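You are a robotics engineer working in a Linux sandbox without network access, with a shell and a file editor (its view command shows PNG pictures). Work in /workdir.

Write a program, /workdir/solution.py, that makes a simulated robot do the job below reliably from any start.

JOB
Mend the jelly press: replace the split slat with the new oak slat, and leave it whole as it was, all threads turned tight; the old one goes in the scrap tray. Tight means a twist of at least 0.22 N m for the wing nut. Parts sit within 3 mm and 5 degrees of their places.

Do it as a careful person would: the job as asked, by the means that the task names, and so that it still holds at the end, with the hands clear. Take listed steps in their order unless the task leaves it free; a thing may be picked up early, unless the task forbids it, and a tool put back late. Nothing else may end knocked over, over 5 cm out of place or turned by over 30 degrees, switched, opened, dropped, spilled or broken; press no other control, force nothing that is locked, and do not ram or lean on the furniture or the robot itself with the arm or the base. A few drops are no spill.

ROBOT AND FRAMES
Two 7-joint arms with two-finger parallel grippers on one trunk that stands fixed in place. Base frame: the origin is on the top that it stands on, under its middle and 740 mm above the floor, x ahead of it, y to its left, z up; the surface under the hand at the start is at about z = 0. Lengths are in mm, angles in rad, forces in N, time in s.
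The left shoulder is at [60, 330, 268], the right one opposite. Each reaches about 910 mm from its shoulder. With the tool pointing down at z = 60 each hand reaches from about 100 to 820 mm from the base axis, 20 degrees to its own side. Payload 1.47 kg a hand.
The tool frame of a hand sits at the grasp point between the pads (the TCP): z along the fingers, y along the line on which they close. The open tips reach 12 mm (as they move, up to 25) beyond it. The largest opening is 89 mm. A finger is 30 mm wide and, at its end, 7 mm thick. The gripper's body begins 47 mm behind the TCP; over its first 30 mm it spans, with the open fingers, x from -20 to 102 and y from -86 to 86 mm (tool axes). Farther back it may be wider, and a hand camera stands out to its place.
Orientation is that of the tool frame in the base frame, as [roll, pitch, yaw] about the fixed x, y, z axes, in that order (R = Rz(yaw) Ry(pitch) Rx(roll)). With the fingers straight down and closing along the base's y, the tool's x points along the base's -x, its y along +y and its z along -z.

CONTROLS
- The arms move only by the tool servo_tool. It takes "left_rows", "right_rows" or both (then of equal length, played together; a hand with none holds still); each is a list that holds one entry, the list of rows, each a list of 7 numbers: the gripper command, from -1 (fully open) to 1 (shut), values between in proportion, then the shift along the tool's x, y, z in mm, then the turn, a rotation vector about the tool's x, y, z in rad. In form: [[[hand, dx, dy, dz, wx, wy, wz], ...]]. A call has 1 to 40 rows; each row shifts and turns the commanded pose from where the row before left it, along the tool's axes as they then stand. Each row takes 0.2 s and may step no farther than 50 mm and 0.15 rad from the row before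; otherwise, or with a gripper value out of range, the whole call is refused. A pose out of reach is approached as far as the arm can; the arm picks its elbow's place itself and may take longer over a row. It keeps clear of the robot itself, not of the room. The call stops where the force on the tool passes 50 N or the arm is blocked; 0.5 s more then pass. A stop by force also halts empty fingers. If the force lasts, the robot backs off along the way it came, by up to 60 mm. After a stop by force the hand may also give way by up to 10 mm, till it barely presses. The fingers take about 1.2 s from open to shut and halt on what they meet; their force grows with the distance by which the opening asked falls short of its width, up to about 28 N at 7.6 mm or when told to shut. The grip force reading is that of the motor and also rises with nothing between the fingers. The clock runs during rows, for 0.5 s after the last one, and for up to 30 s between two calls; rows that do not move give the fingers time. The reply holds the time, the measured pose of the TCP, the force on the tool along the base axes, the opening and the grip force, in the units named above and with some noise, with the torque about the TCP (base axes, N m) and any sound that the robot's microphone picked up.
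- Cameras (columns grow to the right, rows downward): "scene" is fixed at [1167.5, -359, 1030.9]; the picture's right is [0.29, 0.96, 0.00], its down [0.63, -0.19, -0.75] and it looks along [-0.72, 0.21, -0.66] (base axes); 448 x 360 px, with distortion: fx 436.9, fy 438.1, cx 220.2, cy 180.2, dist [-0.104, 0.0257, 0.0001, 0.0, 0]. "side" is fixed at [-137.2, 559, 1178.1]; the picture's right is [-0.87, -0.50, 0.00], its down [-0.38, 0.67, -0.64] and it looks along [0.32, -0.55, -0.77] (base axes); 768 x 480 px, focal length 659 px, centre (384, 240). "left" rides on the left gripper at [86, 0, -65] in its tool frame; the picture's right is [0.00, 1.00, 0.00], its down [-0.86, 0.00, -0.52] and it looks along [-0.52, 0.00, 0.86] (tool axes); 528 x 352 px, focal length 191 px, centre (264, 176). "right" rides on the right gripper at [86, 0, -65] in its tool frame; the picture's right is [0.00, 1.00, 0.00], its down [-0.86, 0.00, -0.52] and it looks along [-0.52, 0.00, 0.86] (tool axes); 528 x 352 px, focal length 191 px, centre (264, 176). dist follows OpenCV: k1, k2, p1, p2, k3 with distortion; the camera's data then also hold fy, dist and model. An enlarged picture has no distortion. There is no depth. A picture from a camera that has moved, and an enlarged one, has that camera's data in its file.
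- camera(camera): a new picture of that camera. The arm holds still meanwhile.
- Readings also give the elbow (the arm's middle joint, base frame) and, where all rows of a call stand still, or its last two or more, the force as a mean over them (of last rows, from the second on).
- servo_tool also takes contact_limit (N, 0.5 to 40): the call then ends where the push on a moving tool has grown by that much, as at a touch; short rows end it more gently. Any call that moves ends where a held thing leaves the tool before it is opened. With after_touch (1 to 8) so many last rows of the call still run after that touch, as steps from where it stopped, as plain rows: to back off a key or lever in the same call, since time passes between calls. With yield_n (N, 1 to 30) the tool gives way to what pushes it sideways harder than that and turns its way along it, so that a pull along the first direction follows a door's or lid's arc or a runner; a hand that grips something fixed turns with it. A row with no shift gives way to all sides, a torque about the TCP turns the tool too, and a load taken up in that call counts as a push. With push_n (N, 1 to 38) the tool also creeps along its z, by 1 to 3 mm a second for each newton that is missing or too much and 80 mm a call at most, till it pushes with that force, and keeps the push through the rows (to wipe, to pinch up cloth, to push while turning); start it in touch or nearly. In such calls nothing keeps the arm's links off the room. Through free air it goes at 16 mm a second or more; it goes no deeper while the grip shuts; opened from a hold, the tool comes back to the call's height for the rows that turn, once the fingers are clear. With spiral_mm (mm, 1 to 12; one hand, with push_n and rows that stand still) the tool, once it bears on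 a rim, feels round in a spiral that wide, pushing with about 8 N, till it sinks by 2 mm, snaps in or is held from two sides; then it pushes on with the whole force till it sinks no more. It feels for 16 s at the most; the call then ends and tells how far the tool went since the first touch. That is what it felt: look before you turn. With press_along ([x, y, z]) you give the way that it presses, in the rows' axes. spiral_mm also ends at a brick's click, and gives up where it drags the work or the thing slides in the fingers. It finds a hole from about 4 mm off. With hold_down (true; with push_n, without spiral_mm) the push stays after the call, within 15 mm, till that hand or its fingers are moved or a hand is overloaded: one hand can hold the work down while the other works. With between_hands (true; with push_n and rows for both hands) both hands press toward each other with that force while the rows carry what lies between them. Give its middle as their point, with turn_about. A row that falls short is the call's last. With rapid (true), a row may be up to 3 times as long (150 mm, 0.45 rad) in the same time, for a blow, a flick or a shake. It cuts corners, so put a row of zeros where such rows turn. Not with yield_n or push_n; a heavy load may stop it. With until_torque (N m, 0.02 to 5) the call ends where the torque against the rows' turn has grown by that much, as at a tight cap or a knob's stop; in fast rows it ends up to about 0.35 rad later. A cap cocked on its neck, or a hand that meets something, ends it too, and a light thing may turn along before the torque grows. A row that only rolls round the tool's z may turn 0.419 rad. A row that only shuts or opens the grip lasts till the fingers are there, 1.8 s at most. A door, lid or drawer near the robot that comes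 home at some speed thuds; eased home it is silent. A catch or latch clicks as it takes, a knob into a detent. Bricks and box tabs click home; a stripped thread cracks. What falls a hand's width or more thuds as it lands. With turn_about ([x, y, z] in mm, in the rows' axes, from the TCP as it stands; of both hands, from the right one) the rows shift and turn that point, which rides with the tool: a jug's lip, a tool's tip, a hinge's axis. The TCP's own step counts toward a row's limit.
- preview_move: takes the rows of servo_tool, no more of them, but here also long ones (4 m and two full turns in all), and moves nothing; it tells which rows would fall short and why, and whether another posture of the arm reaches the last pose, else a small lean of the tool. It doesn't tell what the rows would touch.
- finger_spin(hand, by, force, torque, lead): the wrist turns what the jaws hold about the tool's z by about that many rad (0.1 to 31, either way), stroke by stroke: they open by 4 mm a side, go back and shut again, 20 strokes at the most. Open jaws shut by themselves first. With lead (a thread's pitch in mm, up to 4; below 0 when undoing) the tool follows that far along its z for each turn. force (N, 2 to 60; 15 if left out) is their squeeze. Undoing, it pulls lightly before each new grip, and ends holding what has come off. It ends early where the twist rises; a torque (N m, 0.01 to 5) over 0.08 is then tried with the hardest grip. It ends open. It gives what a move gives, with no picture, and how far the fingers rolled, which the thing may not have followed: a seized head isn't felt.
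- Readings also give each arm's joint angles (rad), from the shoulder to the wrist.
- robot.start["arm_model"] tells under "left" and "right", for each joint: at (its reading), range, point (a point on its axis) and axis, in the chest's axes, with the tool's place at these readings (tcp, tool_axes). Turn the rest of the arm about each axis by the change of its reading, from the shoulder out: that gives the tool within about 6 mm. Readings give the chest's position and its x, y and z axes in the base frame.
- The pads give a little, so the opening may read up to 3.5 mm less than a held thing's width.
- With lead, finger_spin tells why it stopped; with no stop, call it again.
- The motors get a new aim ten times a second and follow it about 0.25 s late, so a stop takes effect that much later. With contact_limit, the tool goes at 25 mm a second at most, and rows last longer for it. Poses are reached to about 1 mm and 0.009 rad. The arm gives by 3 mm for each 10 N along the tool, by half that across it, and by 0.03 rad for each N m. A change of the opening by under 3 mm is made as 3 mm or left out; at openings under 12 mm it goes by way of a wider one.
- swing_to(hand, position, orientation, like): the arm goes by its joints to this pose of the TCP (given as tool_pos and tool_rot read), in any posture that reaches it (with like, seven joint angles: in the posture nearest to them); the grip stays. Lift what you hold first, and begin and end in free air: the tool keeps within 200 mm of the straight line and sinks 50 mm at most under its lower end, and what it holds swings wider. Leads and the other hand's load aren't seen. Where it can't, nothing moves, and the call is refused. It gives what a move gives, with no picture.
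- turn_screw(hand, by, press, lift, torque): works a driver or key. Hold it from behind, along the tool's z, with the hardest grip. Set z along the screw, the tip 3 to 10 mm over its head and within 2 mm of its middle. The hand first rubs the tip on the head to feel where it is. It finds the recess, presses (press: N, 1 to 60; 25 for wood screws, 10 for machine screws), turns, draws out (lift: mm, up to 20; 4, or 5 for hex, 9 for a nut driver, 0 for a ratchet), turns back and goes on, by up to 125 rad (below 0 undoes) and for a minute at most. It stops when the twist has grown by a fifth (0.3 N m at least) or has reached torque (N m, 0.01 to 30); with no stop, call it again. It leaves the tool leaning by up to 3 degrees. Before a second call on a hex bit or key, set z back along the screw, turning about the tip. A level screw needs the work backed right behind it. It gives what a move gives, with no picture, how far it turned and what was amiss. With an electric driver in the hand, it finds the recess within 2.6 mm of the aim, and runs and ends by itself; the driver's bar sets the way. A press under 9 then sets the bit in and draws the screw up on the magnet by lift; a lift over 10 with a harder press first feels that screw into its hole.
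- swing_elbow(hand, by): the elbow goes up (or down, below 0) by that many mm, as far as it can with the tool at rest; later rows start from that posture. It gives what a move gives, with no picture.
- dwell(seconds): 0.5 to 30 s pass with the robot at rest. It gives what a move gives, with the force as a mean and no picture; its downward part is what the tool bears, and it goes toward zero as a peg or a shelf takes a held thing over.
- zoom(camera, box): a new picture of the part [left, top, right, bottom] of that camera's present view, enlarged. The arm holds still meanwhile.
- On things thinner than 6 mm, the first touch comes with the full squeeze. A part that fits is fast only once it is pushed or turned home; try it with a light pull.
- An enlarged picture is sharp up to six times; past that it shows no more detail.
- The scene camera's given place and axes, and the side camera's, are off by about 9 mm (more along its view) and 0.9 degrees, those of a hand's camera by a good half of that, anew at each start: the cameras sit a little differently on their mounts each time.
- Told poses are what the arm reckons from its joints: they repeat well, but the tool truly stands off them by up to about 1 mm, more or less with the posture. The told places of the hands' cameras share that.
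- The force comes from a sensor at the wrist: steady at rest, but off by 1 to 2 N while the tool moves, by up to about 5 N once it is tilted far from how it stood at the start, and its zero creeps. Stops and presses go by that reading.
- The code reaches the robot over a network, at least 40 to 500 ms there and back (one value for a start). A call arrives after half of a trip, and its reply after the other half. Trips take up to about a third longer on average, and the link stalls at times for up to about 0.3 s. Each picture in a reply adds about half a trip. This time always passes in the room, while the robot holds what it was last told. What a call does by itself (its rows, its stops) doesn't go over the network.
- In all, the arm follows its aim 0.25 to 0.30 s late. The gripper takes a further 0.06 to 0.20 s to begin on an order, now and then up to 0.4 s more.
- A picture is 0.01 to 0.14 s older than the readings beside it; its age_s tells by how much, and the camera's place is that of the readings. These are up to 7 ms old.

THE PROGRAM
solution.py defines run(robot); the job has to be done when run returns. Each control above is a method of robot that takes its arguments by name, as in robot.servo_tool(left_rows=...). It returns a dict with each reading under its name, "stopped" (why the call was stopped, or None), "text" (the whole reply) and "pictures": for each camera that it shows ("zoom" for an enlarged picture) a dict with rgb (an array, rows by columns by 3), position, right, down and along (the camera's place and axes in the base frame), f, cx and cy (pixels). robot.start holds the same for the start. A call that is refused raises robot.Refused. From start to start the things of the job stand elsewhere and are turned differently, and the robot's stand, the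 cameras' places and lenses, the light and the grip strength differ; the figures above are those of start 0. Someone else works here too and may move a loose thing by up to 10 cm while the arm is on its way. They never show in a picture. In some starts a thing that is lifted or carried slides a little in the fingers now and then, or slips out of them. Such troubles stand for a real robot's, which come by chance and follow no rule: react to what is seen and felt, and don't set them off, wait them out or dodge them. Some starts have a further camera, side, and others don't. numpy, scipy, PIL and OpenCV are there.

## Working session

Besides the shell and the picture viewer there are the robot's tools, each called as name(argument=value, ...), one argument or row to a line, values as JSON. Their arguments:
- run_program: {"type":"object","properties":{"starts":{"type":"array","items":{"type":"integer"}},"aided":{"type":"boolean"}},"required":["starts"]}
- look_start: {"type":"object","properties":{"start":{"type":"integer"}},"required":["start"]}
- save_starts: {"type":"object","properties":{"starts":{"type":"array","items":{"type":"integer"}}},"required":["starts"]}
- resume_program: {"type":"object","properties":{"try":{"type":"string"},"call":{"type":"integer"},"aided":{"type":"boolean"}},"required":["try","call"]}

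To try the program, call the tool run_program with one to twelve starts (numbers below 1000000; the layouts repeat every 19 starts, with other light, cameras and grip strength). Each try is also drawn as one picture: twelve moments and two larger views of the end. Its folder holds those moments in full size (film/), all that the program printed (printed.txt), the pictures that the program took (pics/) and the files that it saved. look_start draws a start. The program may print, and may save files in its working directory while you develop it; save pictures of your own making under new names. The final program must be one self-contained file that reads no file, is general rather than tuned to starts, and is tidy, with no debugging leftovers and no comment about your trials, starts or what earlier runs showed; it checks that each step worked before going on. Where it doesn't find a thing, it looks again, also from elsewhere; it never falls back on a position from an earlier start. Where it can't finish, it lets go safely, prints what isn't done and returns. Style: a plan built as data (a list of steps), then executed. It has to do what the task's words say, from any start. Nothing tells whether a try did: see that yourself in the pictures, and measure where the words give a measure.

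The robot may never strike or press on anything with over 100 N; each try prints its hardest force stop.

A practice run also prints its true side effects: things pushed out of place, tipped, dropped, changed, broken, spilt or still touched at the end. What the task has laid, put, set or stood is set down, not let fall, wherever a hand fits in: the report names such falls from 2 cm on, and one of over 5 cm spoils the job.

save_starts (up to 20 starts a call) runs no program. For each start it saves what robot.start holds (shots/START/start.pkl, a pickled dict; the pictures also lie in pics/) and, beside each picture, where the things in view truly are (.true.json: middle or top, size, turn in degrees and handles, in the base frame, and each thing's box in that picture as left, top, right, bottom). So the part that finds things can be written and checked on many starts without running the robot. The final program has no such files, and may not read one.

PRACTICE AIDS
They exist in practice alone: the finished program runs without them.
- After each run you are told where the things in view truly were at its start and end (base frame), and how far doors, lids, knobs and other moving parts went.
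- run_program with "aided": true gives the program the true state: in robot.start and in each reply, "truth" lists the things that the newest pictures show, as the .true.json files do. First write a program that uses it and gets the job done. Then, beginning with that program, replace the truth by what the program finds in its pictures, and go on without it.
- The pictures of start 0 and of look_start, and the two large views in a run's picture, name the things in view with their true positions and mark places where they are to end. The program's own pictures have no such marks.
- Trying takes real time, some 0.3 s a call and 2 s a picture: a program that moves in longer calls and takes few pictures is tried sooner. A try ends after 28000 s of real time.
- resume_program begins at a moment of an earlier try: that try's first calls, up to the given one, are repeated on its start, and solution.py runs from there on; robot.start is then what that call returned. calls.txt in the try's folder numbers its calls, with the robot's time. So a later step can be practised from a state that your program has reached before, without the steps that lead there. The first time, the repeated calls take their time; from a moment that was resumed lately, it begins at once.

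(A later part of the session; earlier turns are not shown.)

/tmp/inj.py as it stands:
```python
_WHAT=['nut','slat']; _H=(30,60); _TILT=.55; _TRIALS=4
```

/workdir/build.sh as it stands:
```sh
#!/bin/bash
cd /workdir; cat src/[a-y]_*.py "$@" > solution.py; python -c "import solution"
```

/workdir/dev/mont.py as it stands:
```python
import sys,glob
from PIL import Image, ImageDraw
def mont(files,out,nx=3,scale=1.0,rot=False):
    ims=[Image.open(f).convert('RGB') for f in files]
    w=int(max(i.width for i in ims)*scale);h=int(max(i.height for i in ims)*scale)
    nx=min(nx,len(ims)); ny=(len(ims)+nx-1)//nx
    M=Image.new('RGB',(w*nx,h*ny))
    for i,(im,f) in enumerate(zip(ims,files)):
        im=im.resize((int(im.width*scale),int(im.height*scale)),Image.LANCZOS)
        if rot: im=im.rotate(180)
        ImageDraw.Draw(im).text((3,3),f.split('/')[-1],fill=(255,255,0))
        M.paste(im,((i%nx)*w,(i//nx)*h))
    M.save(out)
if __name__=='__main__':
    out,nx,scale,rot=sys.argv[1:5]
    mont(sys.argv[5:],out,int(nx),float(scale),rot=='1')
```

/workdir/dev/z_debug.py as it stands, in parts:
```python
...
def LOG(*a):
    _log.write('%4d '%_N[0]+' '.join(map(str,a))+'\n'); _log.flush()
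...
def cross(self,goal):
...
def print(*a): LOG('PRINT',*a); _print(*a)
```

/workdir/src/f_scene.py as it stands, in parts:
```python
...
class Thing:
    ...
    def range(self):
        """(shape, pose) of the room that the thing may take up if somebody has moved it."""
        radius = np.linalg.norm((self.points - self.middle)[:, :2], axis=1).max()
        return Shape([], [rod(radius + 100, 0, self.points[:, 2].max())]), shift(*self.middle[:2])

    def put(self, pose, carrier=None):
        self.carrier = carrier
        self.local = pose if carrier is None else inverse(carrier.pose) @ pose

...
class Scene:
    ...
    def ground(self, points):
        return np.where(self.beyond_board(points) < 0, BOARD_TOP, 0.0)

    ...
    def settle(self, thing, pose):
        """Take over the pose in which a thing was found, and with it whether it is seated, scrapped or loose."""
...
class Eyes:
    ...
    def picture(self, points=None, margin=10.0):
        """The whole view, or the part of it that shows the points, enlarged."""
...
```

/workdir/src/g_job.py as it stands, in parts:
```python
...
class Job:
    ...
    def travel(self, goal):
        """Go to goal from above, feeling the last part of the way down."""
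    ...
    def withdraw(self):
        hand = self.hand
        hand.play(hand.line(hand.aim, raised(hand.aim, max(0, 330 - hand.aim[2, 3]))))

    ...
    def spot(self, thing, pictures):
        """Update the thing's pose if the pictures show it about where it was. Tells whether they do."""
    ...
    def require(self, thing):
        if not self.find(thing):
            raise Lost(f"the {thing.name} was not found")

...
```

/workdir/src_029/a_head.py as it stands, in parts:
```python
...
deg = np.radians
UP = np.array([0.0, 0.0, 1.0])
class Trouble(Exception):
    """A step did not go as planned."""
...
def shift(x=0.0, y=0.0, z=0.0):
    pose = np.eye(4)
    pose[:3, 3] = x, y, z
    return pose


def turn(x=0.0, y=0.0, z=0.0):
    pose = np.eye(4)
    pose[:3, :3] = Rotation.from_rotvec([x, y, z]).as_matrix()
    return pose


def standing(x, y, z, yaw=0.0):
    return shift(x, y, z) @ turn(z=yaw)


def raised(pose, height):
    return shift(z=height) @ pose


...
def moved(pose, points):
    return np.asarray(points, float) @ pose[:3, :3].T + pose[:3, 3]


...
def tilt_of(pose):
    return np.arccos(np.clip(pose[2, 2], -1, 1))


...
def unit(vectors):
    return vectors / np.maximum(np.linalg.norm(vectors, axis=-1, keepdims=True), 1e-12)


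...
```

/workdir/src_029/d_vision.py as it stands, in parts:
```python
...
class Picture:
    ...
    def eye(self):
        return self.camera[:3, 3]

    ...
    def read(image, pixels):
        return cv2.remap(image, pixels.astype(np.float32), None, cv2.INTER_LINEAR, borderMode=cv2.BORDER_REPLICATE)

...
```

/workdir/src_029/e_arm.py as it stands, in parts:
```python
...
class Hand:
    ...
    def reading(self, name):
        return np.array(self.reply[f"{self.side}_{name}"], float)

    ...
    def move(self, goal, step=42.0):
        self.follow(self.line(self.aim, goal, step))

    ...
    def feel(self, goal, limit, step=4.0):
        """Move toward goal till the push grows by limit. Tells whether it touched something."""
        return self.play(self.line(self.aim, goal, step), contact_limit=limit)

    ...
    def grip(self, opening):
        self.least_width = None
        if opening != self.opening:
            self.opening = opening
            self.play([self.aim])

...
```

run_program(
  starts=[51,52,53,54,55,65,66,67],
  aided=true,
)

```text
start 51: the program ran to its end; ended at 567 s after 290 calls; force stops 0; side effects: none; picture: runs/030_start51/film.png
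truly, at the start (base frame, mm): jelly press base middle [316.0, 100.0, 109.0], turned -94.0 degrees; oak slat middle [274.0, -272.0, 52.0], turned -93.0 degrees; oak slat middle [277.0, 75.0, 68.0], turned -58.0 degrees; oak slat middle [299.0, 57.0, 68.0], turned -22.0 degrees; oak slat middle [327.0, 55.0, 68.0], turned 14.0 degrees; oak slat middle [351.0, 70.0, 68.0], turned 50.0 degrees; oak slat middle [362.0, 97.0, 68.0], turned 86.0 degrees; oak slat middle [355.0, 124.0, 68.0], turned 122.0 degrees; oak slat middle [305.0, 145.0, 68.0], turned -166.0 degrees; oak slat middle [281.0, 129.0, 68.0], turned -130.0 degrees; cage hoop middle [316.0, 100.0, 104.0], turned -94.0 degrees; filling collar middle [316.0, 100.0, 123.0], turned -94.0 degrees; press yoke middle [316.0, 100.0, 183.0], turned -94.0 degrees; wing nut middle [322.0, 187.0, 202.0], turned -94.0 degrees; wing nut middle [310.0, 13.0, 202.0], turned -94.0 degrees; split slat middle [270.0, 103.0, 68.0], turned -94.0 degrees
truly, at the end (base frame, mm): jelly press base middle [316.0, 100.0, 109.0], turned -94.0 degrees; oak slat middle [269.0, -271.0, 52.0], turned -93.0 degrees; oak slat middle [277.0, 75.0, 68.0], turned -58.0 degrees; oak slat middle [299.0, 57.0, 68.0], turned -22.0 degrees; oak slat middle [327.0, 55.0, 68.0], turned 14.0 degrees; oak slat middle [351.0, 70.0, 68.0], turned 50.0 degrees; oak slat middle [362.0, 96.0, 68.0], turned 86.0 degrees; oak slat middle [355.0, 124.0, 68.0], turned 122.0 degrees; oak slat middle [305.0, 144.0, 68.0], turned -166.0 degrees; oak slat middle [281.0, 129.0, 68.0], turned -130.0 degrees; cage hoop middle [316.0, 100.0, 104.0], turned -94.0 degrees; filling collar middle [316.0, 100.0, 123.0], turned -94.0 degrees; press yoke middle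 [316.0, 100.0, 183.0], turned -94.0 degrees; wing nut middle [322.0, 186.0, 202.0], turned -94.0 degrees; wing nut middle [197.0, -197.0, 11.0], turned -81.0 degrees; split slat middle [270.0, 103.0, 68.0], turned -94.0 degrees
second wing nut: it slipped out of the fingers
second wing nut: the fingers missed the second wing nut
second wing nut: the fingers missed the second wing nut
second wing nut: the fingers missed the second wing nut
second wing nut: the fingers missed the second wing nut
second wing nut: the fingers missed the second wing nut
second wing nut: the fingers missed the second wing nut
second wing nut: the fingers missed the second wing nut
Stopped: the second wing nut could not be brought. Not done: trial 0; trial 1; trial 2; trial 3

start 52: the program ran to its end; ended at 557 s after 320 calls; force stops 0; side effects: none; picture: runs/030_start52/film.png
truly, at the start (base frame, mm): jelly press base middle [306.0, 51.0, 109.0], turned -82.0 degrees; oak slat middle [273.0, -217.0, 52.0], turned -88.0 degrees; oak slat middle [273.0, 18.0, 68.0], turned -46.0 degrees; oak slat middle [298.0, 5.0, 68.0], turned -10.0 degrees; oak slat middle [326.0, 9.0, 68.0], turned 26.0 degrees; oak slat middle [347.0, 29.0, 68.0], turned 62.0 degrees; oak slat middle [351.0, 57.0, 68.0], turned 98.0 degrees; oak slat middle [339.0, 83.0, 68.0], turned 134.0 degrees; oak slat middle [313.0, 96.0, 68.0], turned 170.0 degrees; oak slat middle [285.0, 92.0, 68.0], turned -154.0 degrees; oak slat middle [265.0, 72.0, 68.0], turned -118.0 degrees; cage hoop middle [306.0, 51.0, 104.0], turned -82.0 degrees; filling collar middle [306.0, 51.0, 123.0], turned -82.0 degrees; press yoke middle [306.0, 51.0, 183.0], turned -82.0 degrees; wing nut middle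 [293.0, 137.0, 202.0], turned -82.0 degrees; wing nut middle [319.0, -36.0, 202.0], turned -82.0 degrees
truly, at the end (base frame, mm): jelly press base middle [306.0, 51.0, 109.0], turned -82.0 degrees; oak slat middle [321.0, -243.0, 52.0], turned 160.0 degrees; oak slat middle [273.0, 18.0, 68.0], turned -46.0 degrees; oak slat middle [298.0, 5.0, 68.0], turned -10.0 degrees; oak slat middle [326.0, 9.0, 68.0], turned 26.0 degrees; oak slat middle [347.0, 29.0, 68.0], turned 62.0 degrees; oak slat middle [351.0, 57.0, 68.0], turned 98.0 degrees; oak slat middle [339.0, 83.0, 68.0], turned 134.0 degrees; oak slat middle [313.0, 96.0, 68.0], turned 170.0 degrees; oak slat middle [285.0, 92.0, 68.0], turned -154.0 degrees; oak slat middle [265.0, 72.0, 68.0], turned -118.0 degrees; cage hoop middle [306.0, 51.0, 104.0], turned -82.0 degrees; filling collar middle [306.0, 51.0, 123.0], turned -82.0 degrees; press yoke middle [306.0, 51.0, 183.0], turned -82.0 degrees; wing nut middle [293.0, 137.0, 202.0], turned -82.0 degrees; wing nut middle [319.0, -36.0, 202.0], turned -82.0 degrees
new slat: something stood in the way
new slat: it slipped out of the fingers
new slat: it slipped out of the fingers
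new slat: it slipped out of the fingers
new slat: the fingers met something beside the new slat
new slat: the new slat was not where it had been

start 53: the program ran to its end; ended at 481 s after 283 calls; force stops 0; side effects: none; picture: runs/030_start53/film.png
truly, at the start (base frame, mm): jelly press base middle [318.0, 62.0, 109.0], turned -143.0 degrees; oak slat middle [244.0, -305.0, 52.0], turned -91.0 degrees; oak slat middle [274.0, 76.0, 68.0], turned -107.0 degrees; oak slat middle [274.0, 47.0, 68.0], turned -71.0 degrees; oak slat middle [291.0, 24.0, 68.0], turned -35.0 degrees; oak slat middle [319.0, 16.0, 68.0], turned 1.0 degrees; oak slat middle [345.0, 25.0, 68.0], turned 37.0 degrees; oak slat middle [361.0, 77.0, 68.0], turned 109.0 degrees; oak slat middle [344.0, 100.0, 68.0], turned 145.0 degrees; oak slat middle [317.0, 108.0, 68.0], turned -179.0 degrees; cage hoop middle [318.0, 62.0, 104.0], turned -143.0 degrees; filling collar middle [318.0, 62.0, 123.0], turned -143.0 degrees; press yoke middle [318.0, 62.0, 183.0], turned -143.0 degrees; wing nut middle [387.0, 114.0, 202.0], turned -143.0 degrees; wing nut middle [248.0, 10.0, 202.0], turned -143.0 degrees; split slat middle [290.0, 99.0, 68.0], turned -143.0 degrees
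truly, at the end (base frame, mm): jelly press base middle [318.0, 62.0, 109.0], turned -143.0 degrees; oak slat middle [244.0, -305.0, 52.0], turned -91.0 degrees; oak slat middle [274.0, 47.0, 68.0], turned -71.0 degrees; oak slat middle [291.0, 25.0, 68.0], turned -35.0 degrees; oak slat middle [318.0, 16.0, 68.0], turned 1.0 degrees; oak slat middle [345.0, 25.0, 68.0], turned 37.0 degrees; cage hoop middle [318.0, 62.0, 104.0], turned -143.0 degrees; filling collar middle [318.0, 62.0, 123.0], turned -143.0 degrees; press yoke middle [318.0, 62.0, 183.0], turned -143.0 degrees; wing nut middle [387.0, 114.0, 202.0], turned -143.0 degrees; wing nut middle [384.0, -193.0, 20.0], turned 111.0 degrees; scrap tray inside top [354.0, -291.0, 16.0], turned -92.0 degrees; scrap tray middle [354.0, -291.0, 25.0], turned -92.0 degrees; press board middle [307.0, -105.0, 14.0], turned -91.0 degrees; press leaflet middle [569.0, -396.0, 133.0], turned -93.0 degrees
second wing nut: it slipped out of the fingers
second wing nut: the fingers missed the second wing nut
second wing nut: the fingers missed the second wing nut
second wing nut: the fingers missed the second wing nut
second wing nut: the fingers missed the second wing nut
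second wing nut: the fingers missed the second wing nut
second wing nut: the fingers missed the second wing nut
second wing nut: the fingers missed the second wing nut
Stopped: the second wing nut could not be brought. Not done: trial 0; trial 1; trial 2; trial 3

start 54: the program ran to its end; ended at 745 s after 450 calls; force stops 0; side effects: none; picture: runs/030_start54/film.png
truly, at the start (base frame, mm): jelly press base middle [391.0, -127.0, 109.0], turned -101.0 degrees; oak slat middle [328.0, -351.0, 52.0], turned -90.0 degrees; oak slat middle [350.0, -146.0, 68.0], turned -65.0 degrees; oak slat middle [369.0, -167.0, 68.0], turned -29.0 degrees; oak slat middle [423.0, -161.0, 68.0], turned 43.0 degrees; oak slat middle [436.0, -136.0, 68.0], turned 79.0 degrees; oak slat middle [433.0, -107.0, 68.0], turned 115.0 degrees; oak slat middle [414.0, -87.0, 68.0], turned 151.0 degrees; oak slat middle [386.0, -81.0, 68.0], turned -173.0 degrees; oak slat middle [360.0, -93.0, 68.0], turned -137.0 degrees; cage hoop middle [391.0, -127.0, 104.0], turned -101.0 degrees; filling collar middle [391.0, -127.0, 123.0], turned -101.0 degrees; press yoke middle [391.0, -127.0, 183.0], turned -101.0 degrees; wing nut middle [408.0, -41.0, 202.0], turned -101.0 degrees; wing nut middle [374.0, -212.0, 202.0], turned -101.0 degrees; split slat middle [346.0, -118.0, 68.0], turned -101.0 degrees
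truly, at the end (base frame, mm): jelly press base middle [391.0, -127.0, 109.0], turned -101.0 degrees; oak slat middle [328.0, -352.0, 52.0], turned -90.0 degrees; oak slat middle [350.0, -146.0, 68.0], turned -65.0 degrees; oak slat middle [369.0, -167.0, 68.0], turned -29.0 degrees; oak slat middle [423.0, -161.0, 68.0], turned 43.0 degrees; oak slat middle [436.0, -136.0, 68.0], turned 79.0 degrees; oak slat middle [433.0, -108.0, 68.0], turned 115.0 degrees; oak slat middle [414.0, -87.0, 68.0], turned 151.0 degrees; oak slat middle [386.0, -81.0, 68.0], turned -173.0 degrees; oak slat middle [360.0, -93.0, 68.0], turned -137.0 degrees; cage hoop middle [391.0, -127.0, 104.0], turned -101.0 degrees; filling collar middle [391.0, -127.0, 123.0], turned -101.0 degrees; press yoke middle [391.0, -127.0, 183.0], turned -101.0 degrees; wing nut middle [408.0, -42.0, 202.0], turned -101.0 degrees; wing nut middle [306.0, -441.0, 23.0], turned -80.0 degrees; split slat middle [346.0, -118.0, 68.0], turned -101.0 degrees
second wing nut: it slipped out of the fingers
second wing nut: the second wing nut was not where it had been
second wing nut: something stood in the way
second wing nut: something stood in the way
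second wing nut: it slipped out of the fingers
second wing nut: the second wing nut was not where it had been

start 55: the program ran to its end; ended at 617 s after 342 calls; force stops 0; side effects: none; picture: runs/030_start55/film.png
truly, at the start (base frame, mm): jelly press base middle [299.0, 126.0, 109.0], turned -114.0 degrees; oak slat middle [203.0, -156.0, 52.0], turned -93.0 degrees; oak slat middle [254.0, 116.0, 68.0], turned -78.0 degrees; oak slat middle [269.0, 92.0, 68.0], turned -42.0 degrees; oak slat middle [295.0, 80.0, 68.0], turned -6.0 degrees; oak slat middle [323.0, 86.0, 68.0], turned 30.0 degrees; oak slat middle [341.0, 108.0, 68.0], turned 66.0 degrees; oak slat middle [344.0, 136.0, 68.0], turned 102.0 degrees; oak slat middle [304.0, 172.0, 68.0], turned 174.0 degrees; oak slat middle [276.0, 166.0, 68.0], turned -150.0 degrees; cage hoop middle [299.0, 126.0, 104.0], turned -114.0 degrees; filling collar middle [299.0, 126.0, 123.0], turned -114.0 degrees; press yoke middle [299.0, 126.0, 183.0], turned -114.0 degrees; wing nut middle [334.0, 206.0, 202.0], turned -114.0 degrees; wing nut middle [264.0, 46.0, 202.0], turned -114.0 degrees; split slat middle [257.0, 145.0, 68.0], turned -114.0 degrees
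truly, at the end (base frame, mm): jelly press base middle [300.0, 126.0, 109.0], turned -114.0 degrees; oak slat middle [204.0, -156.0, 52.0], turned -93.0 degrees; oak slat middle [255.0, 116.0, 68.0], turned -78.0 degrees; oak slat middle [269.0, 92.0, 68.0], turned -42.0 degrees; oak slat middle [295.0, 80.0, 68.0], turned -6.0 degrees; oak slat middle [323.0, 86.0, 68.0], turned 30.0 degrees; oak slat middle [342.0, 107.0, 68.0], turned 66.0 degrees; oak slat middle [344.0, 136.0, 68.0], turned 102.0 degrees; oak slat middle [304.0, 172.0, 68.0], turned 174.0 degrees; oak slat middle [276.0, 166.0, 68.0], turned -150.0 degrees; cage hoop middle [300.0, 126.0, 104.0], turned -114.0 degrees; filling collar middle [300.0, 126.0, 123.0], turned -114.0 degrees; press yoke middle [300.0, 126.0, 183.0], turned -114.0 degrees; wing nut middle [334.0, 206.0, 202.0], turned -114.0 degrees; wing nut middle [352.0, -304.0, 9.0], turned 49.0 degrees; split slat middle [257.0, 144.0, 68.0], turned -114.0 degrees
second wing nut: something stood in the way
second wing nut: it slipped out of the fingers
second wing nut: the fingers missed the second wing nut
second wing nut: the fingers missed the second wing nut
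second wing nut: the fingers missed the second wing nut
second wing nut: the fingers missed the second wing nut
second wing nut: the fingers missed the second wing nut
second wing nut: the fingers missed the second wing nut
second wing nut: the fingers missed the second wing nut
Stopped: the second wing nut could not be brought. Not done: trial 1; trial 2; trial 3

start 65: the program ran to its end; ended at 760 s after 404 calls; force stops 0; side effects: none; picture: runs/030_start65/film.png
truly, at the start (base frame, mm): jelly press base middle [289.0, 125.0, 109.0], turned -118.0 degrees; oak slat middle [202.0, -123.0, 52.0], turned -99.0 degrees; oak slat middle [243.0, 119.0, 68.0], turned -82.0 degrees; oak slat middle [281.0, 80.0, 68.0], turned -10.0 degrees; oak slat middle [309.0, 84.0, 68.0], turned 26.0 degrees; oak slat middle [329.0, 103.0, 68.0], turned 62.0 degrees; oak slat middle [335.0, 131.0, 68.0], turned 98.0 degrees; oak slat middle [322.0, 157.0, 68.0], turned 134.0 degrees; oak slat middle [297.0, 171.0, 68.0], turned 170.0 degrees; oak slat middle [269.0, 167.0, 68.0], turned -154.0 degrees; cage hoop middle [289.0, 125.0, 104.0], turned -118.0 degrees; filling collar middle [289.0, 125.0, 123.0], turned -118.0 degrees; press yoke middle [289.0, 125.0, 183.0], turned -118.0 degrees; wing nut middle [330.0, 202.0, 202.0], turned -118.0 degrees; wing nut middle [247.0, 49.0, 202.0], turned -118.0 degrees; split slat middle [249.0, 147.0, 68.0], turned -118.0 degrees
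truly, at the end (base frame, mm): jelly press base middle [289.0, 125.0, 109.0], turned -118.0 degrees; oak slat middle [202.0, -123.0, 52.0], turned -99.0 degrees; oak slat middle [244.0, 119.0, 68.0], turned -82.0 degrees; oak slat middle [256.0, 93.0, 68.0], turned -46.0 degrees; oak slat middle [281.0, 80.0, 68.0], turned -10.0 degrees; oak slat middle [309.0, 84.0, 68.0], turned 26.0 degrees; oak slat middle [330.0, 103.0, 68.0], turned 62.0 degrees; oak slat middle [335.0, 131.0, 68.0], turned 98.0 degrees; oak slat middle [322.0, 157.0, 68.0], turned 134.0 degrees; oak slat middle [297.0, 170.0, 68.0], turned 170.0 degrees; oak slat middle [269.0, 167.0, 68.0], turned -154.0 degrees; cage hoop middle [289.0, 125.0, 104.0], turned -118.0 degrees; filling collar middle [289.0, 125.0, 123.0], turned -118.0 degrees; press yoke middle [289.0, 125.0, 183.0], turned -118.0 degrees; wing nut middle [330.0, 202.0, 202.0], turned -118.0 degrees; wing nut middle [357.0, -166.0, 20.0], turned 51.0 degrees
second wing nut: the arm was held up on its way
second wing nut: something stood in the way
second wing nut: it slipped out of the fingers
second wing nut: the fingers missed the second wing nut
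second wing nut: the fingers missed the second wing nut
second wing nut: the fingers missed the second wing nut
second wing nut: the second wing nut was not where it had been
second wing nut: the second wing nut was not where it had been
second wing nut: the second wing nut was not where it had been
second wing nut: the second wing nut was not where it had been
Stopped: the second wing nut could not be brought. Not done: trial 2; trial 3

start 66: the program ran to its end; ended at 460 s after 269 calls; force stops 0; side effects: none; picture: runs/030_start66/film.png
truly, at the start (base frame, mm): jelly press base middle [294.0, 107.0, 109.0], turned -113.0 degrees; oak slat middle [251.0, -208.0, 52.0], turned -85.0 degrees; oak slat middle [250.0, 96.0, 68.0], turned -77.0 degrees; oak slat middle [291.0, 61.0, 68.0], turned -5.0 degrees; oak slat middle [318.0, 68.0, 68.0], turned 31.0 degrees; oak slat middle [337.0, 89.0, 68.0], turned 67.0 degrees; oak slat middle [339.0, 117.0, 68.0], turned 103.0 degrees; oak slat middle [325.0, 142.0, 68.0], turned 139.0 degrees; oak slat middle [298.0, 153.0, 68.0], turned 175.0 degrees; oak slat middle [271.0, 146.0, 68.0], turned -149.0 degrees; cage hoop middle [294.0, 107.0, 104.0], turned -113.0 degrees; filling collar middle [294.0, 107.0, 123.0], turned -113.0 degrees; press yoke middle [294.0, 107.0, 183.0], turned -113.0 degrees; wing nut middle [328.0, 187.0, 202.0], turned -113.0 degrees; wing nut middle [261.0, 27.0, 202.0], turned -113.0 degrees; split slat middle [252.0, 125.0, 68.0], turned -113.0 degrees
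truly, at the end (base frame, mm): jelly press base middle [294.0, 107.0, 109.0], turned -113.0 degrees; oak slat middle [303.0, -231.0, 52.0], turned -148.0 degrees; oak slat middle [250.0, 96.0, 68.0], turned -77.0 degrees; oak slat middle [264.0, 72.0, 68.0], turned -41.0 degrees; oak slat middle [291.0, 61.0, 68.0], turned -5.0 degrees; oak slat middle [318.0, 68.0, 68.0], turned 31.0 degrees; oak slat middle [337.0, 89.0, 68.0], turned 67.0 degrees; oak slat middle [339.0, 117.0, 68.0], turned 103.0 degrees; oak slat middle [325.0, 142.0, 68.0], turned 139.0 degrees; oak slat middle [298.0, 153.0, 68.0], turned 175.0 degrees; oak slat middle [271.0, 146.0, 68.0], turned -149.0 degrees; cage hoop middle [294.0, 107.0, 104.0], turned -113.0 degrees; filling collar middle [294.0, 107.0, 123.0], turned -113.0 degrees; press yoke middle [294.0, 107.0, 183.0], turned -113.0 degrees; wing nut middle [328.0, 187.0, 202.0], turned -113.0 degrees; wing nut middle [261.0, 27.0, 202.0], turned -113.0 degrees
new slat: something stood in the way
new slat: it slipped out of the fingers
new slat: it slipped out of the fingers
new slat: the arm was held up on its way
new slat: something stood in the way

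start 67: the program ran to its end; ended at 644 s after 323 calls; force stops 0; side effects: none; picture: runs/030_start67/film.png
truly, at the start (base frame, mm): jelly press base middle [228.0, -81.0, 109.0], turned -65.0 degrees; oak slat middle [222.0, -375.0, 52.0], turned -87.0 degrees; oak slat middle [233.0, -127.0, 68.0], turned 7.0 degrees; oak slat middle [259.0, -115.0, 68.0], turned 43.0 degrees; oak slat middle [273.0, -90.0, 68.0], turned 79.0 degrees; oak slat middle [270.0, -62.0, 68.0], turned 115.0 degrees; oak slat middle [251.0, -41.0, 68.0], turned 151.0 degrees; oak slat middle [223.0, -35.0, 68.0], turned -173.0 degrees; oak slat middle [197.0, -47.0, 68.0], turned -137.0 degrees; oak slat middle [183.0, -72.0, 68.0], turned -101.0 degrees; cage hoop middle [228.0, -81.0, 104.0], turned -65.0 degrees; filling collar middle [228.0, -81.0, 123.0], turned -65.0 degrees; press yoke middle [228.0, -81.0, 183.0], turned -65.0 degrees; wing nut middle [192.0, -2.0, 202.0], turned -65.0 degrees; wing nut middle [264.0, -160.0, 202.0], turned -65.0 degrees; split slat middle [186.0, -100.0, 68.0], turned -65.0 degrees
truly, at the end (base frame, mm): jelly press base middle [228.0, -81.0, 109.0], turned -66.0 degrees; oak slat middle [222.0, -375.0, 52.0], turned -87.0 degrees; oak slat middle [233.0, -127.0, 68.0], turned 6.0 degrees; oak slat middle [258.0, -115.0, 68.0], turned 42.0 degrees; oak slat middle [273.0, -90.0, 68.0], turned 78.0 degrees; oak slat middle [269.0, -62.0, 68.0], turned 114.0 degrees; oak slat middle [250.0, -41.0, 68.0], turned 150.0 degrees; oak slat middle [222.0, -35.0, 68.0], turned -174.0 degrees; oak slat middle [197.0, -47.0, 68.0], turned -138.0 degrees; oak slat middle [182.0, -72.0, 68.0], turned -102.0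 degrees; cage hoop middle [228.0, -81.0, 104.0], turned -66.0 degrees; filling collar middle [228.0, -81.0, 123.0], turned -66.0 degrees; press yoke middle [227.0, -81.0, 183.0], turned -66.0 degrees; wing nut middle [192.0, -2.0, 202.0], turned -66.0 degrees; wing nut middle [450.0, -160.0, 8.0], turned 66.0 degrees; split slat middle [186.0, -100.0, 68.0], turned -66.0 degrees
second wing nut: it slipped out of the fingers
second wing nut: it slipped out of the fingers
second wing nut: the fingers missed the second wing nut
second wing nut: the fingers missed the second wing nut
second wing nut: something stood in the way
second wing nut: something stood in the way
second wing nut: something stood in the way
second wing nut: something stood in the way
second wing nut: something stood in the way
Stopped: the second wing nut could not be brought. Not done: trial 1; trial 2; trial 3
```

```bash
cd /workdir; for s in 51 53 55 65 67; do echo == $s; L=runs/030_start$s/log.txt; grep "NOW" $L | grep -v "202.0\]" | uniq -f1 | head -4; grep -B7 "PRINT.*missed" $L | grep "g1.00\|FIT fit_near .*nut\|stopped" | cut -c1-150 | head -9; done
```

```text
== 51
 134       NOW wing nut [263.0, -163.0, 20.0] -108.0 95
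 182       NOW wing nut [232.0, -183.0, 20.0] -104.0 95
 208       NOW wing nut [222.0, -195.0, 20.0] -115.0 95
 220       NOW oak slat [269.0, -271.0, 52.0] -93.0 10
 153    t287 n1 g1.00 [ 281.8 -168.2   39.7] J7 -1.65 F [0.4, 0.8, 0.1] Tz 0.1 w 10.8  stopped in row 1 (right hand): the held thing left the tool; th
 169 FIT fit_near second wing nut 0.83/0.78 176 col 0.95 [ 243.56 -169.24   19.63] y-120.38 t94.20 d [-0.33  0.76  1.17] 0.1s
 174    t325 n1 g1.00 [ 271.  -183.5   41.7] J7 -1.55 F [0.1, 0.6, 0.2] Tz 0.06 w 0.0  stopped in row 1 (right hand): the held thing left the tool; th
 200    t388 n1 g1.00 [ 250.9 -187.1   40.8] J7 -1.69 F [0.3, 0.3, 0.1] Tz 0.03 w 9.6   
 224 FIT fit_near second wing nut 0.89/0.88 183 col 0.92 [ 211.75 -190.57   21.02] y-115.14 t95.32 d [-0.47  0.14 -0.51] 0.2s
 228    t465 n1 g1.00 [ 226.4 -193.7   43.1] J7 -1.12 F [1.1, 2.0, 11.2] Tz 0.0 w 26.4   
 244 FIT fit_near second wing nut 0.84/0.79 183 col 0.47 [ 212.39 -193.51   20.59] y-127.31 t93.72 d [0.23 0.64 2.35] 0.1s
 249    t500 n1 g1.00 [ 226.3 -200.5   43.4] J7 1.49 F [0.2, -0.9, 5.6] Tz 0.01 w 26.0   
 265 FIT fit_near second wing nut 0.85/0.81 183 col 0.44 [ 211.15 -196.89   20.3 ] y-132.53 t94.05 d [-0.07  0.84  1.73] 0.2s
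== 53
 143       NOW wing nut [374.0, -180.0, 20.0] 122.0 95
 156 FIT fit_near second wing nut 0.87/0.85 183 col 0.74 [ 383.37 -173.4    21.21] y122.07 t95.38 d [-1.01 -0.39 -0.16] 0.1s
 161    t299 n1 g1.00 [ 370.2 -179.1   43.5] J7 0.83 F [0.4, -0.3, 0.2] Tz -0.01 w 26.0   
 177 FIT fit_near second wing nut 0.89/0.84 167 col 0.45 [ 387.52 -176.99   20.68] y127.55 t95.37 d [-0.15 -0.27  1.07] 0.3s
 182    t327 n1 g1.00 [ 384.3 -185.5   48.3] J7 0.31 F [0.4, -0.5, 6.6] Tz -0.01 w 15.2   
 198 FIT fit_near second wing nut 0.84/0.80 163 col 0.97 [ 384.09 -175.15   19.75] y127.63 t94.43 d [ 0.23  0.37 -0.45] 0.1s
 201    t357 n1 g1.00 [ 384.2 -188.6   48.6] J7 2.08 F [0.4, -0.1, -0.2] Tz 0.02 w 0.0   
 217 FIT fit_near second wing nut 0.89/0.85 163 col 0.45 [ 375.96 -169.26   20.44] y123.27 t95.35 d [-0.61 -0.26  0.85] 0.1s
 221    t388 n1 g1.00 [ 372.1 -177.4   48.6] J7 0.32 F [0.1, -1.5, 8.2] Tz 0.01 w 15.2   
 237 FIT fit_near second wing nut 0.87/0.85 183 col 0.81 [ 372.73 -168.16   20.8 ] y125.13 t95.40 d [-0.07 -0.06  1.69] 0.1s
== 55
 202       NOW wing nut [326.0, -340.0, 8.0] 34.0 95
 215 FIT fit_near second wing nut 0.87/0.83 150 col 0.87 [ 319.42 -330.97    9.22] y-145.37 t94.93 d [-0.61  0.22  0.67] 0.1s
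 219    t415 n1 g1.00 [ 335.4 -357.6   33. ] J7 -1.94 F [0.0, -0.3, -0.7] Tz -0.02 w 0.0   
 235 FIT fit_near second wing nut 0.85/0.79 165 col 0.95 [ 323.22 -320.78    8.1 ] y-119.07 t95.21 d [ 1.   -0.71 -0.76] 0.2s
 240    t450 n1 g1.00 [ 333.9 -330.    34.7] J7 -2.12 F [-0.1, -0.3, 3.5] Tz 0.03 w 13.1   
 256 FIT fit_near second wing nut 0.78/0.72 174 col 0.86 [ 325.56 -314.95    9.08] y-118.48 t95.21 d [ 0.23 -0.22  0.62] 0.1s
 261    t484 n1 g1.00 [ 336.5 -325.1   35.1] J7 -0.06 F [-0.3, -0.2, 3.2] Tz 0.03 w 13.1   
 277 FIT fit_near second wing nut 0.82/0.74 172 col 0.39 [ 325.72 -311.89    8.77] y-116.71 t94.49 d [-0.97  0.05 -0.23] 0.1s
 280    t514 n1 g1.00 [ 346.9 -326.7   35.5] J7 -0.18 F [0.3, -0.3, 0.0] Tz 0.01 w 0.0   
 296 FIT fit_near second wing nut 0.87/0.83 185 col 0.94 [ 326.22 -310.65    9.55] y-113.33 t95.32 d [ 0.2  -0.14  0.03] 0.2s
== 65
 249       NOW wing nut [334.0, -233.0, 20.0] -84.0 95
 296       NOW wing nut [349.0, -204.0, 20.0] 55.0 95
 320       NOW wing nut [354.0, -183.0, 20.0] 50.0 95
 345       NOW wing nut [357.0, -166.0, 20.0] 51.0 97
 285 FIT fit_near second wing nut 0.83/0.77 169 col 0.91 [ 338.64 -211.5    19.71] y-144.83 t94.52 d [-0.8   1.76 -0.31] 0.1s
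 287    t518 n7 g-0.12 [ 362.1 -235.6   42. ] J7 -2.31 F [0.2, -0.8, 0.3] Tz -0.03 w 50.0 {'contact_limit': 5} stopped in row 7 (right hand): the forc
 288    t519 n1 g1.00 [ 361.8 -235.9   42. ] J7 -2.31 F [0.2, -0.6, -0.6] Tz -0.04 w 0.0   
 308 FIT fit_near second wing nut 0.82/0.76 174 col 0.96 [ 339.41 -196.81   19.89] y-125.38 t94.48 d [-0.64  1.3  -1.44] 0.2s
 312    t576 n1 g1.00 [ 364.3 -214.6   45.2] J7 -2.70 F [0.5, -0.5, -0.4] Tz 0.0 w 0.0   
 332 FIT fit_near second wing nut 0.88/0.81 177 col 0.33 [ 346.02 -176.56   21.4 ] y-130.23 t93.59 d [ 0.13 -0.21  0.13] 0.1s
 337    t634 n1 g1.00 [ 365.9 -196.6   43.7] J7 -0.12 F [0.3, -0.4, -0.1] Tz 0.0 w 0.0  stopped in row 1 (right hand): the held thing left the tool; t
== 67
 206       NOW wing nut [426.0, -178.0, 8.0] 76.0 119
 230       NOW wing nut [438.0, -160.0, 8.0] 139.0 119
 254       NOW wing nut [450.0, -160.0, 8.0] 66.0 95
 219 FIT fit_near second wing nut 0.87/0.82 174 col 0.97 [ 415.69 -175.88   12.99] y75.78 t118.99 d [ 0.73  0.32 -0.59] 0.1s
 222    t419 n1 g1.00 [ 422.1 -182.4   39.9] J7 2.15 F [-1.3, -1.3, 14.9] Tz -0.03 w 0.0   
 242 FIT fit_near second wing nut 0.74/0.68 163 col 0.96 [ 430.57 -167.63   13.26] y138.08 t110.74 d [ 0.03  0.14 -1.29] 0.1s
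 246    t475 n1 g1.00 [ 429.6 -161.3   39. ] J7 0.63 F [-1.2, 1.6, 5.9] Tz -0.04 w 0.0   
```

```bash
cd /workdir && cat resume.sh; sed -n '/^ 148 /,/^ 154 /p' runs/030_start51/log.txt | cut -c1-170; grep "STEP" runs/030_start51/log.txt runs/030_start53/log.txt;  python dev/mont.py pics/a.png 3 1 0 runs/030_start51/fit_0169_0.jpg runs/030_start51/fit_0224_0.jpg runs/030_start53/fit_0156_0.jpg runs/030_start55/fit_0215_0.jpg runs/030_start65/fit_0308_0.jpg runs/030_start67/fit_0219_0.jpg
```

```text
#!/bin/bash
# usage: resume.sh RUN STEP
cd /workdir; f=$(ls runs/$1/state_$(printf %02d $2)_call*.pkl); echo $f
python -c "
import base64;print('_RESUME=%r'%base64.b64encode(open('$f','rb').read()).decode())" > /tmp/zz_resume.py
./build.sh dev/z_debug.py /tmp/zz_resume.py
 148    t281 n1 g-0.12 [ 295.7 -172.2   50.8] J7 -1.65 F [0.2, 0.7, 0.2] Tz 0.08 w 49.9   
 149    t282 n1 g-0.12 [ 295.8 -171.7   50.8] J7 -1.65 F [0.4, 0.7, 0.4] Tz 0.08 w 49.9   
 150    t283 n1 g-0.12 [ 296.3 -171.1   51.9] J7 -1.65 F [0.5, 0.7, 0.1] Tz 0.09 w 49.9   
 151    t284 n1 g-0.12 [ 297.3 -172.1   50.6] J7 -1.66 F [0.5, 0.6, 0.1] Tz 0.08 w 49.9   
 152    t286 n7 g-0.12 [ 281.6 -168.4   39.7] J7 -1.64 F [0.4, 0.4, 0.2] Tz 0.06 w 49.9 {'contact_limit': 5}  
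 153    t287 n1 g1.00 [ 281.8 -168.2   39.7] J7 -1.65 F [0.4, 0.8, 0.1] Tz 0.1 w 10.8  stopped in row 1 (right hand): the held thing left the tool; the commanded pose is 
 154    t288 n1 g-0.12 [ 281.9 -168.1   39.7] J7 -1.65 F [0.3, 0.6, 0.1] Tz 0.07 w 49.6   
runs/030_start51/log.txt:   0 === STEP 0 find the press
runs/030_start51/log.txt:  15 === STEP 1 find the scrap tray
runs/030_start51/log.txt:  21 === STEP 2 find the new slat
runs/030_start51/log.txt:  23 === STEP 3 take off the second wing nut
runs/030_start51/log.txt: 112 === STEP 4 trial 0
runs/030_start53/log.txt:   0 === STEP 0 find the press
runs/030_start53/log.txt:  15 === STEP 1 find the scrap tray
runs/030_start53/log.txt:  21 === STEP 2 find the new slat
runs/030_start53/log.txt:  23 === STEP 3 take off the second wing nut
runs/030_start53/log.txt: 121 === STEP 4 trial 0
```

View /workdir/pics/a.png

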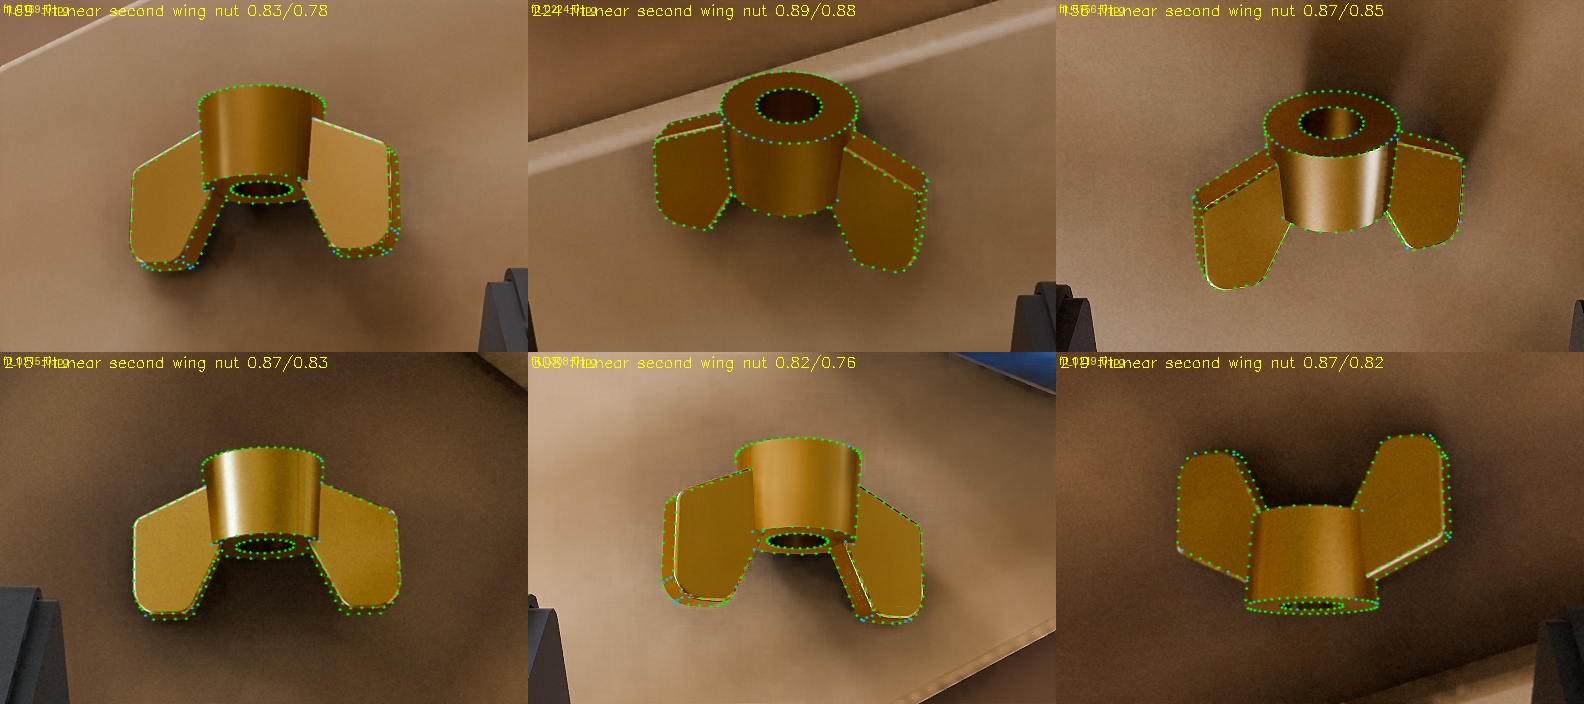

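```bash
cd /workdir && cat > dev/h_grip.py <<'EOF'
def _plan(job):
    sc=job.scene; nut=sc.nuts[1]; h=job.hand
    def exp():
        h.aim=h.pose; h.opening=h.width; nut.put(standing(*_AT,12))
        for tilt,roll,press,dx in _SETS:
            try:
                h.grip(50); job.withdraw(); job.require(nut)
                for rep in range(2):
                    P=nut.pose; ax=unit(P[:3,2]*[1,1,0]); side=np.cross(UP,ax); g=sc.ground(nut.middle)
                    inc=np.arcsin(P[2,0])*np.sign(P[:3,0]@side)
                    face=moved(P,[0,0,14]); z=-UP*np.cos(deg(tilt))-ax*np.sin(deg(tilt))
                    R=np.eye(4); x=np.cross(side,z); y=side
                    if x[2]<0: x,y=-x,-y
                    R[:3,:3]=np.c_[x,y,z]; R=turn(*(ax*inc*roll))@R
                    corner=moved(R,[-15.5*min(1,tilt/15),0,24.5])
                    tool=shift(*(np.r_[face[:2],g+2+abs(np.sin(inc*roll))*25]-corner+ax*dx))@R
                    job.travel(tool@shift(z=-45))
                    if not job.spot(nut,[job.eyes.picture(nut.points)]): raise Trouble('no spot')
                h.settle(tool@shift(z=-25)); h.feel(tool,4,3.); h.grip(43)
                if press: h.feel(raised(h.aim,-6),press,.7)
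                h.grip(0); w=h.width; F=h.reading('wrist_force')
                job.eyes.picture(nut.points,15); low=h.aim; h.move(raised(h.aim,10)); w2=h.width; h.move(raised(low,1),2)
                LOG('RESULT',tilt,roll,press,dx,'nut tilt %.0f inc %.0f'%(np.degrees(tilt_of(P)),np.degrees(inc)),'w',w,w2,'F',F)
                h.grip(50); h.move(h.aim@shift(z=-40))
            except (Trouble,Lost) as e: LOG('RESULT',tilt,roll,press,dx,e)
    return [('x',exp)]*5
EOF
echo "_AT=(374,-180); _SETS=[(0,0,2,0),(0,1,2,0),(25,0,2,0),(25,1,2,0),(45,0,2,0),(45,1,2,0),(58,0,2,0),(58,1,2,0),(25,0,2,3),(45,0,2,-3)]" > /tmp/inj.py
python -c "
import base64,glob;print('_RESUME=%r'%base64.b64encode(open(glob.glob('runs/030_start53/state_04*')[0],'rb').read()).decode())" > /tmp/zz_resume.py
./build.sh dev/z_debug.py dev/h_grip.py /tmp/inj.py /tmp/zz_resume.py; sed -n '/^ 13[3-9] /p;/^ 14[0-5] /p' runs/030_start53/log.txt | cut -c1-100
```

```text
 133    t239 n4 g1.00 [ 378.9 -165.3   90. ] J7 1.94 F [0.3, 0.1, -0.4] Tz -0.01 w 17.2 {'contact_li
 134    t240 n1 g-0.60 [ 378.8 -165.3   89.9] J7 1.94 F [0.2, 0.0, -0.1] Tz -0.01 w 70.8   
 134 INJECT drop second wing nut [ 391.93 -159.85   66.67] y124.57 t31.50
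 135    t242 n1 g1.00 [ 378.9 -165.5   89.9] J7 1.94 F [0.3, -0.1, -0.1] Tz 0.0 w 0.0   
 135 PRINT second wing nut: it slipped out of the fingers
 136    t244 n1 g0.28 [ 378.9 -165.5   89.9] J7 1.94 F [0.3, -0.2, -0.1] Tz 0.01 w 31.9   
 137    t246 n6 g0.28 [ 379.4 -167.2  329.4] J7 1.78 F [0.2, -0.2, -0.1] Tz -0.01 w 31.9   
 138    t250 n17 g0.28 [ 393.1 -161.6  299.8] J7 0.39 F [0.2, -0.2, -0.1] Tz -0.01 w 31.9   
 139 FIT fit_near second wing nut 0.00/0.00 0  [0. 0. 0.] y0.00 t0.00 d [-392.03  160.05  -12.  ] 0.
 139 FIT fit_near second wing nut 0.27/0.21 177 col 0.49 [ 381.9  -172.24   11.97] y111.27 t0.01 d [
 140    t252 n3 g0.28 [ 393.  -161.6  299.8] J7 0.40 F [0.1, -0.1, -0.1] Tz 0.0 w 31.9   
 142    t258 n22 g0.28 [ 392.8 -161.6  298.8] J7 -1.81 F [0.3, -0.1, -0.1] Tz -0.01 w 31.9   
 143       NOW wing nut [387.0, 114.0, 202.0] -143.0 0
 143       NOW wing nut [374.0, -180.0, 20.0] 122.0 95
 143       mid [ 375.   -178.58   20.03]
 143 FIT search_fallen second wing nut 0.62/0.56 343 col 0.81 [ 384.38 -173.     21.36] y-57.65 t96.
 144    t280 n18 g0.28 [318.3  61.  300.8] J7 0.11 F [0.4, -0.1, -0.2] Tz 0.0 w 31.9   
 145 FIT fit_near press 0.71/0.70 548 col 0.85 [318.86  62.94  12.24] y-143.09 t0.16 d [-0.18  0.01 
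```

resume_program(
  try="030_start53",
  call=139,
  aided=true,
)

```text
start 53: the program ran to its end; ended at 483 s after 152 calls; force stops 0; side effects: none; picture: runs/031_start53/film.png
truly, at the start (base frame, mm): jelly press base middle [318.0, 62.0, 109.0], turned -143.0 degrees; oak slat middle [244.0, -305.0, 52.0], turned -91.0 degrees; oak slat middle [274.0, 76.0, 68.0], turned -107.0 degrees; oak slat middle [274.0, 47.0, 68.0], turned -71.0 degrees; oak slat middle [291.0, 24.0, 68.0], turned -35.0 degrees; oak slat middle [319.0, 16.0, 68.0], turned 1.0 degrees; oak slat middle [345.0, 25.0, 68.0], turned 37.0 degrees; oak slat middle [361.0, 77.0, 68.0], turned 109.0 degrees; oak slat middle [344.0, 100.0, 68.0], turned 145.0 degrees; oak slat middle [317.0, 108.0, 68.0], turned -179.0 degrees; cage hoop middle [318.0, 62.0, 104.0], turned -143.0 degrees; filling collar middle [318.0, 62.0, 123.0], turned -143.0 degrees; press yoke middle [318.0, 62.0, 183.0], turned -143.0 degrees; wing nut middle [387.0, 114.0, 202.0], turned -143.0 degrees; wing nut middle [248.0, 10.0, 202.0], turned -143.0 degrees; split slat middle [290.0, 99.0, 68.0], turned -143.0 degrees
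truly, at the end (base frame, mm): jelly press base middle [318.0, 62.0, 109.0], turned -143.0 degrees; oak slat middle [244.0, -305.0, 52.0], turned -91.0 degrees; oak slat middle [274.0, 47.0, 68.0], turned -71.0 degrees; oak slat middle [291.0, 25.0, 68.0], turned -35.0 degrees; oak slat middle [318.0, 16.0, 68.0], turned 1.0 degrees; oak slat middle [345.0, 25.0, 68.0], turned 37.0 degrees; oak slat middle [362.0, 49.0, 68.0], turned 73.0 degrees; oak slat middle [344.0, 100.0, 68.0], turned 145.0 degrees; cage hoop middle [318.0, 62.0, 104.0], turned -143.0 degrees; filling collar middle [318.0, 62.0, 123.0], turned -143.0 degrees; press yoke middle [318.0, 62.0, 183.0], turned -143.0 degrees; wing nut middle [387.0, 114.0, 202.0], turned -143.0 degrees; wing nut middle [372.0, -179.0, 20.0], turned 122.0 degrees; scrap tray inside top [354.0, -291.0, 16.0], turned -92.0 degrees; scrap tray middle [354.0, -291.0, 25.0], turned -92.0 degrees; press board middle [307.0, -105.0, 14.0], turned -91.0 degrees
```

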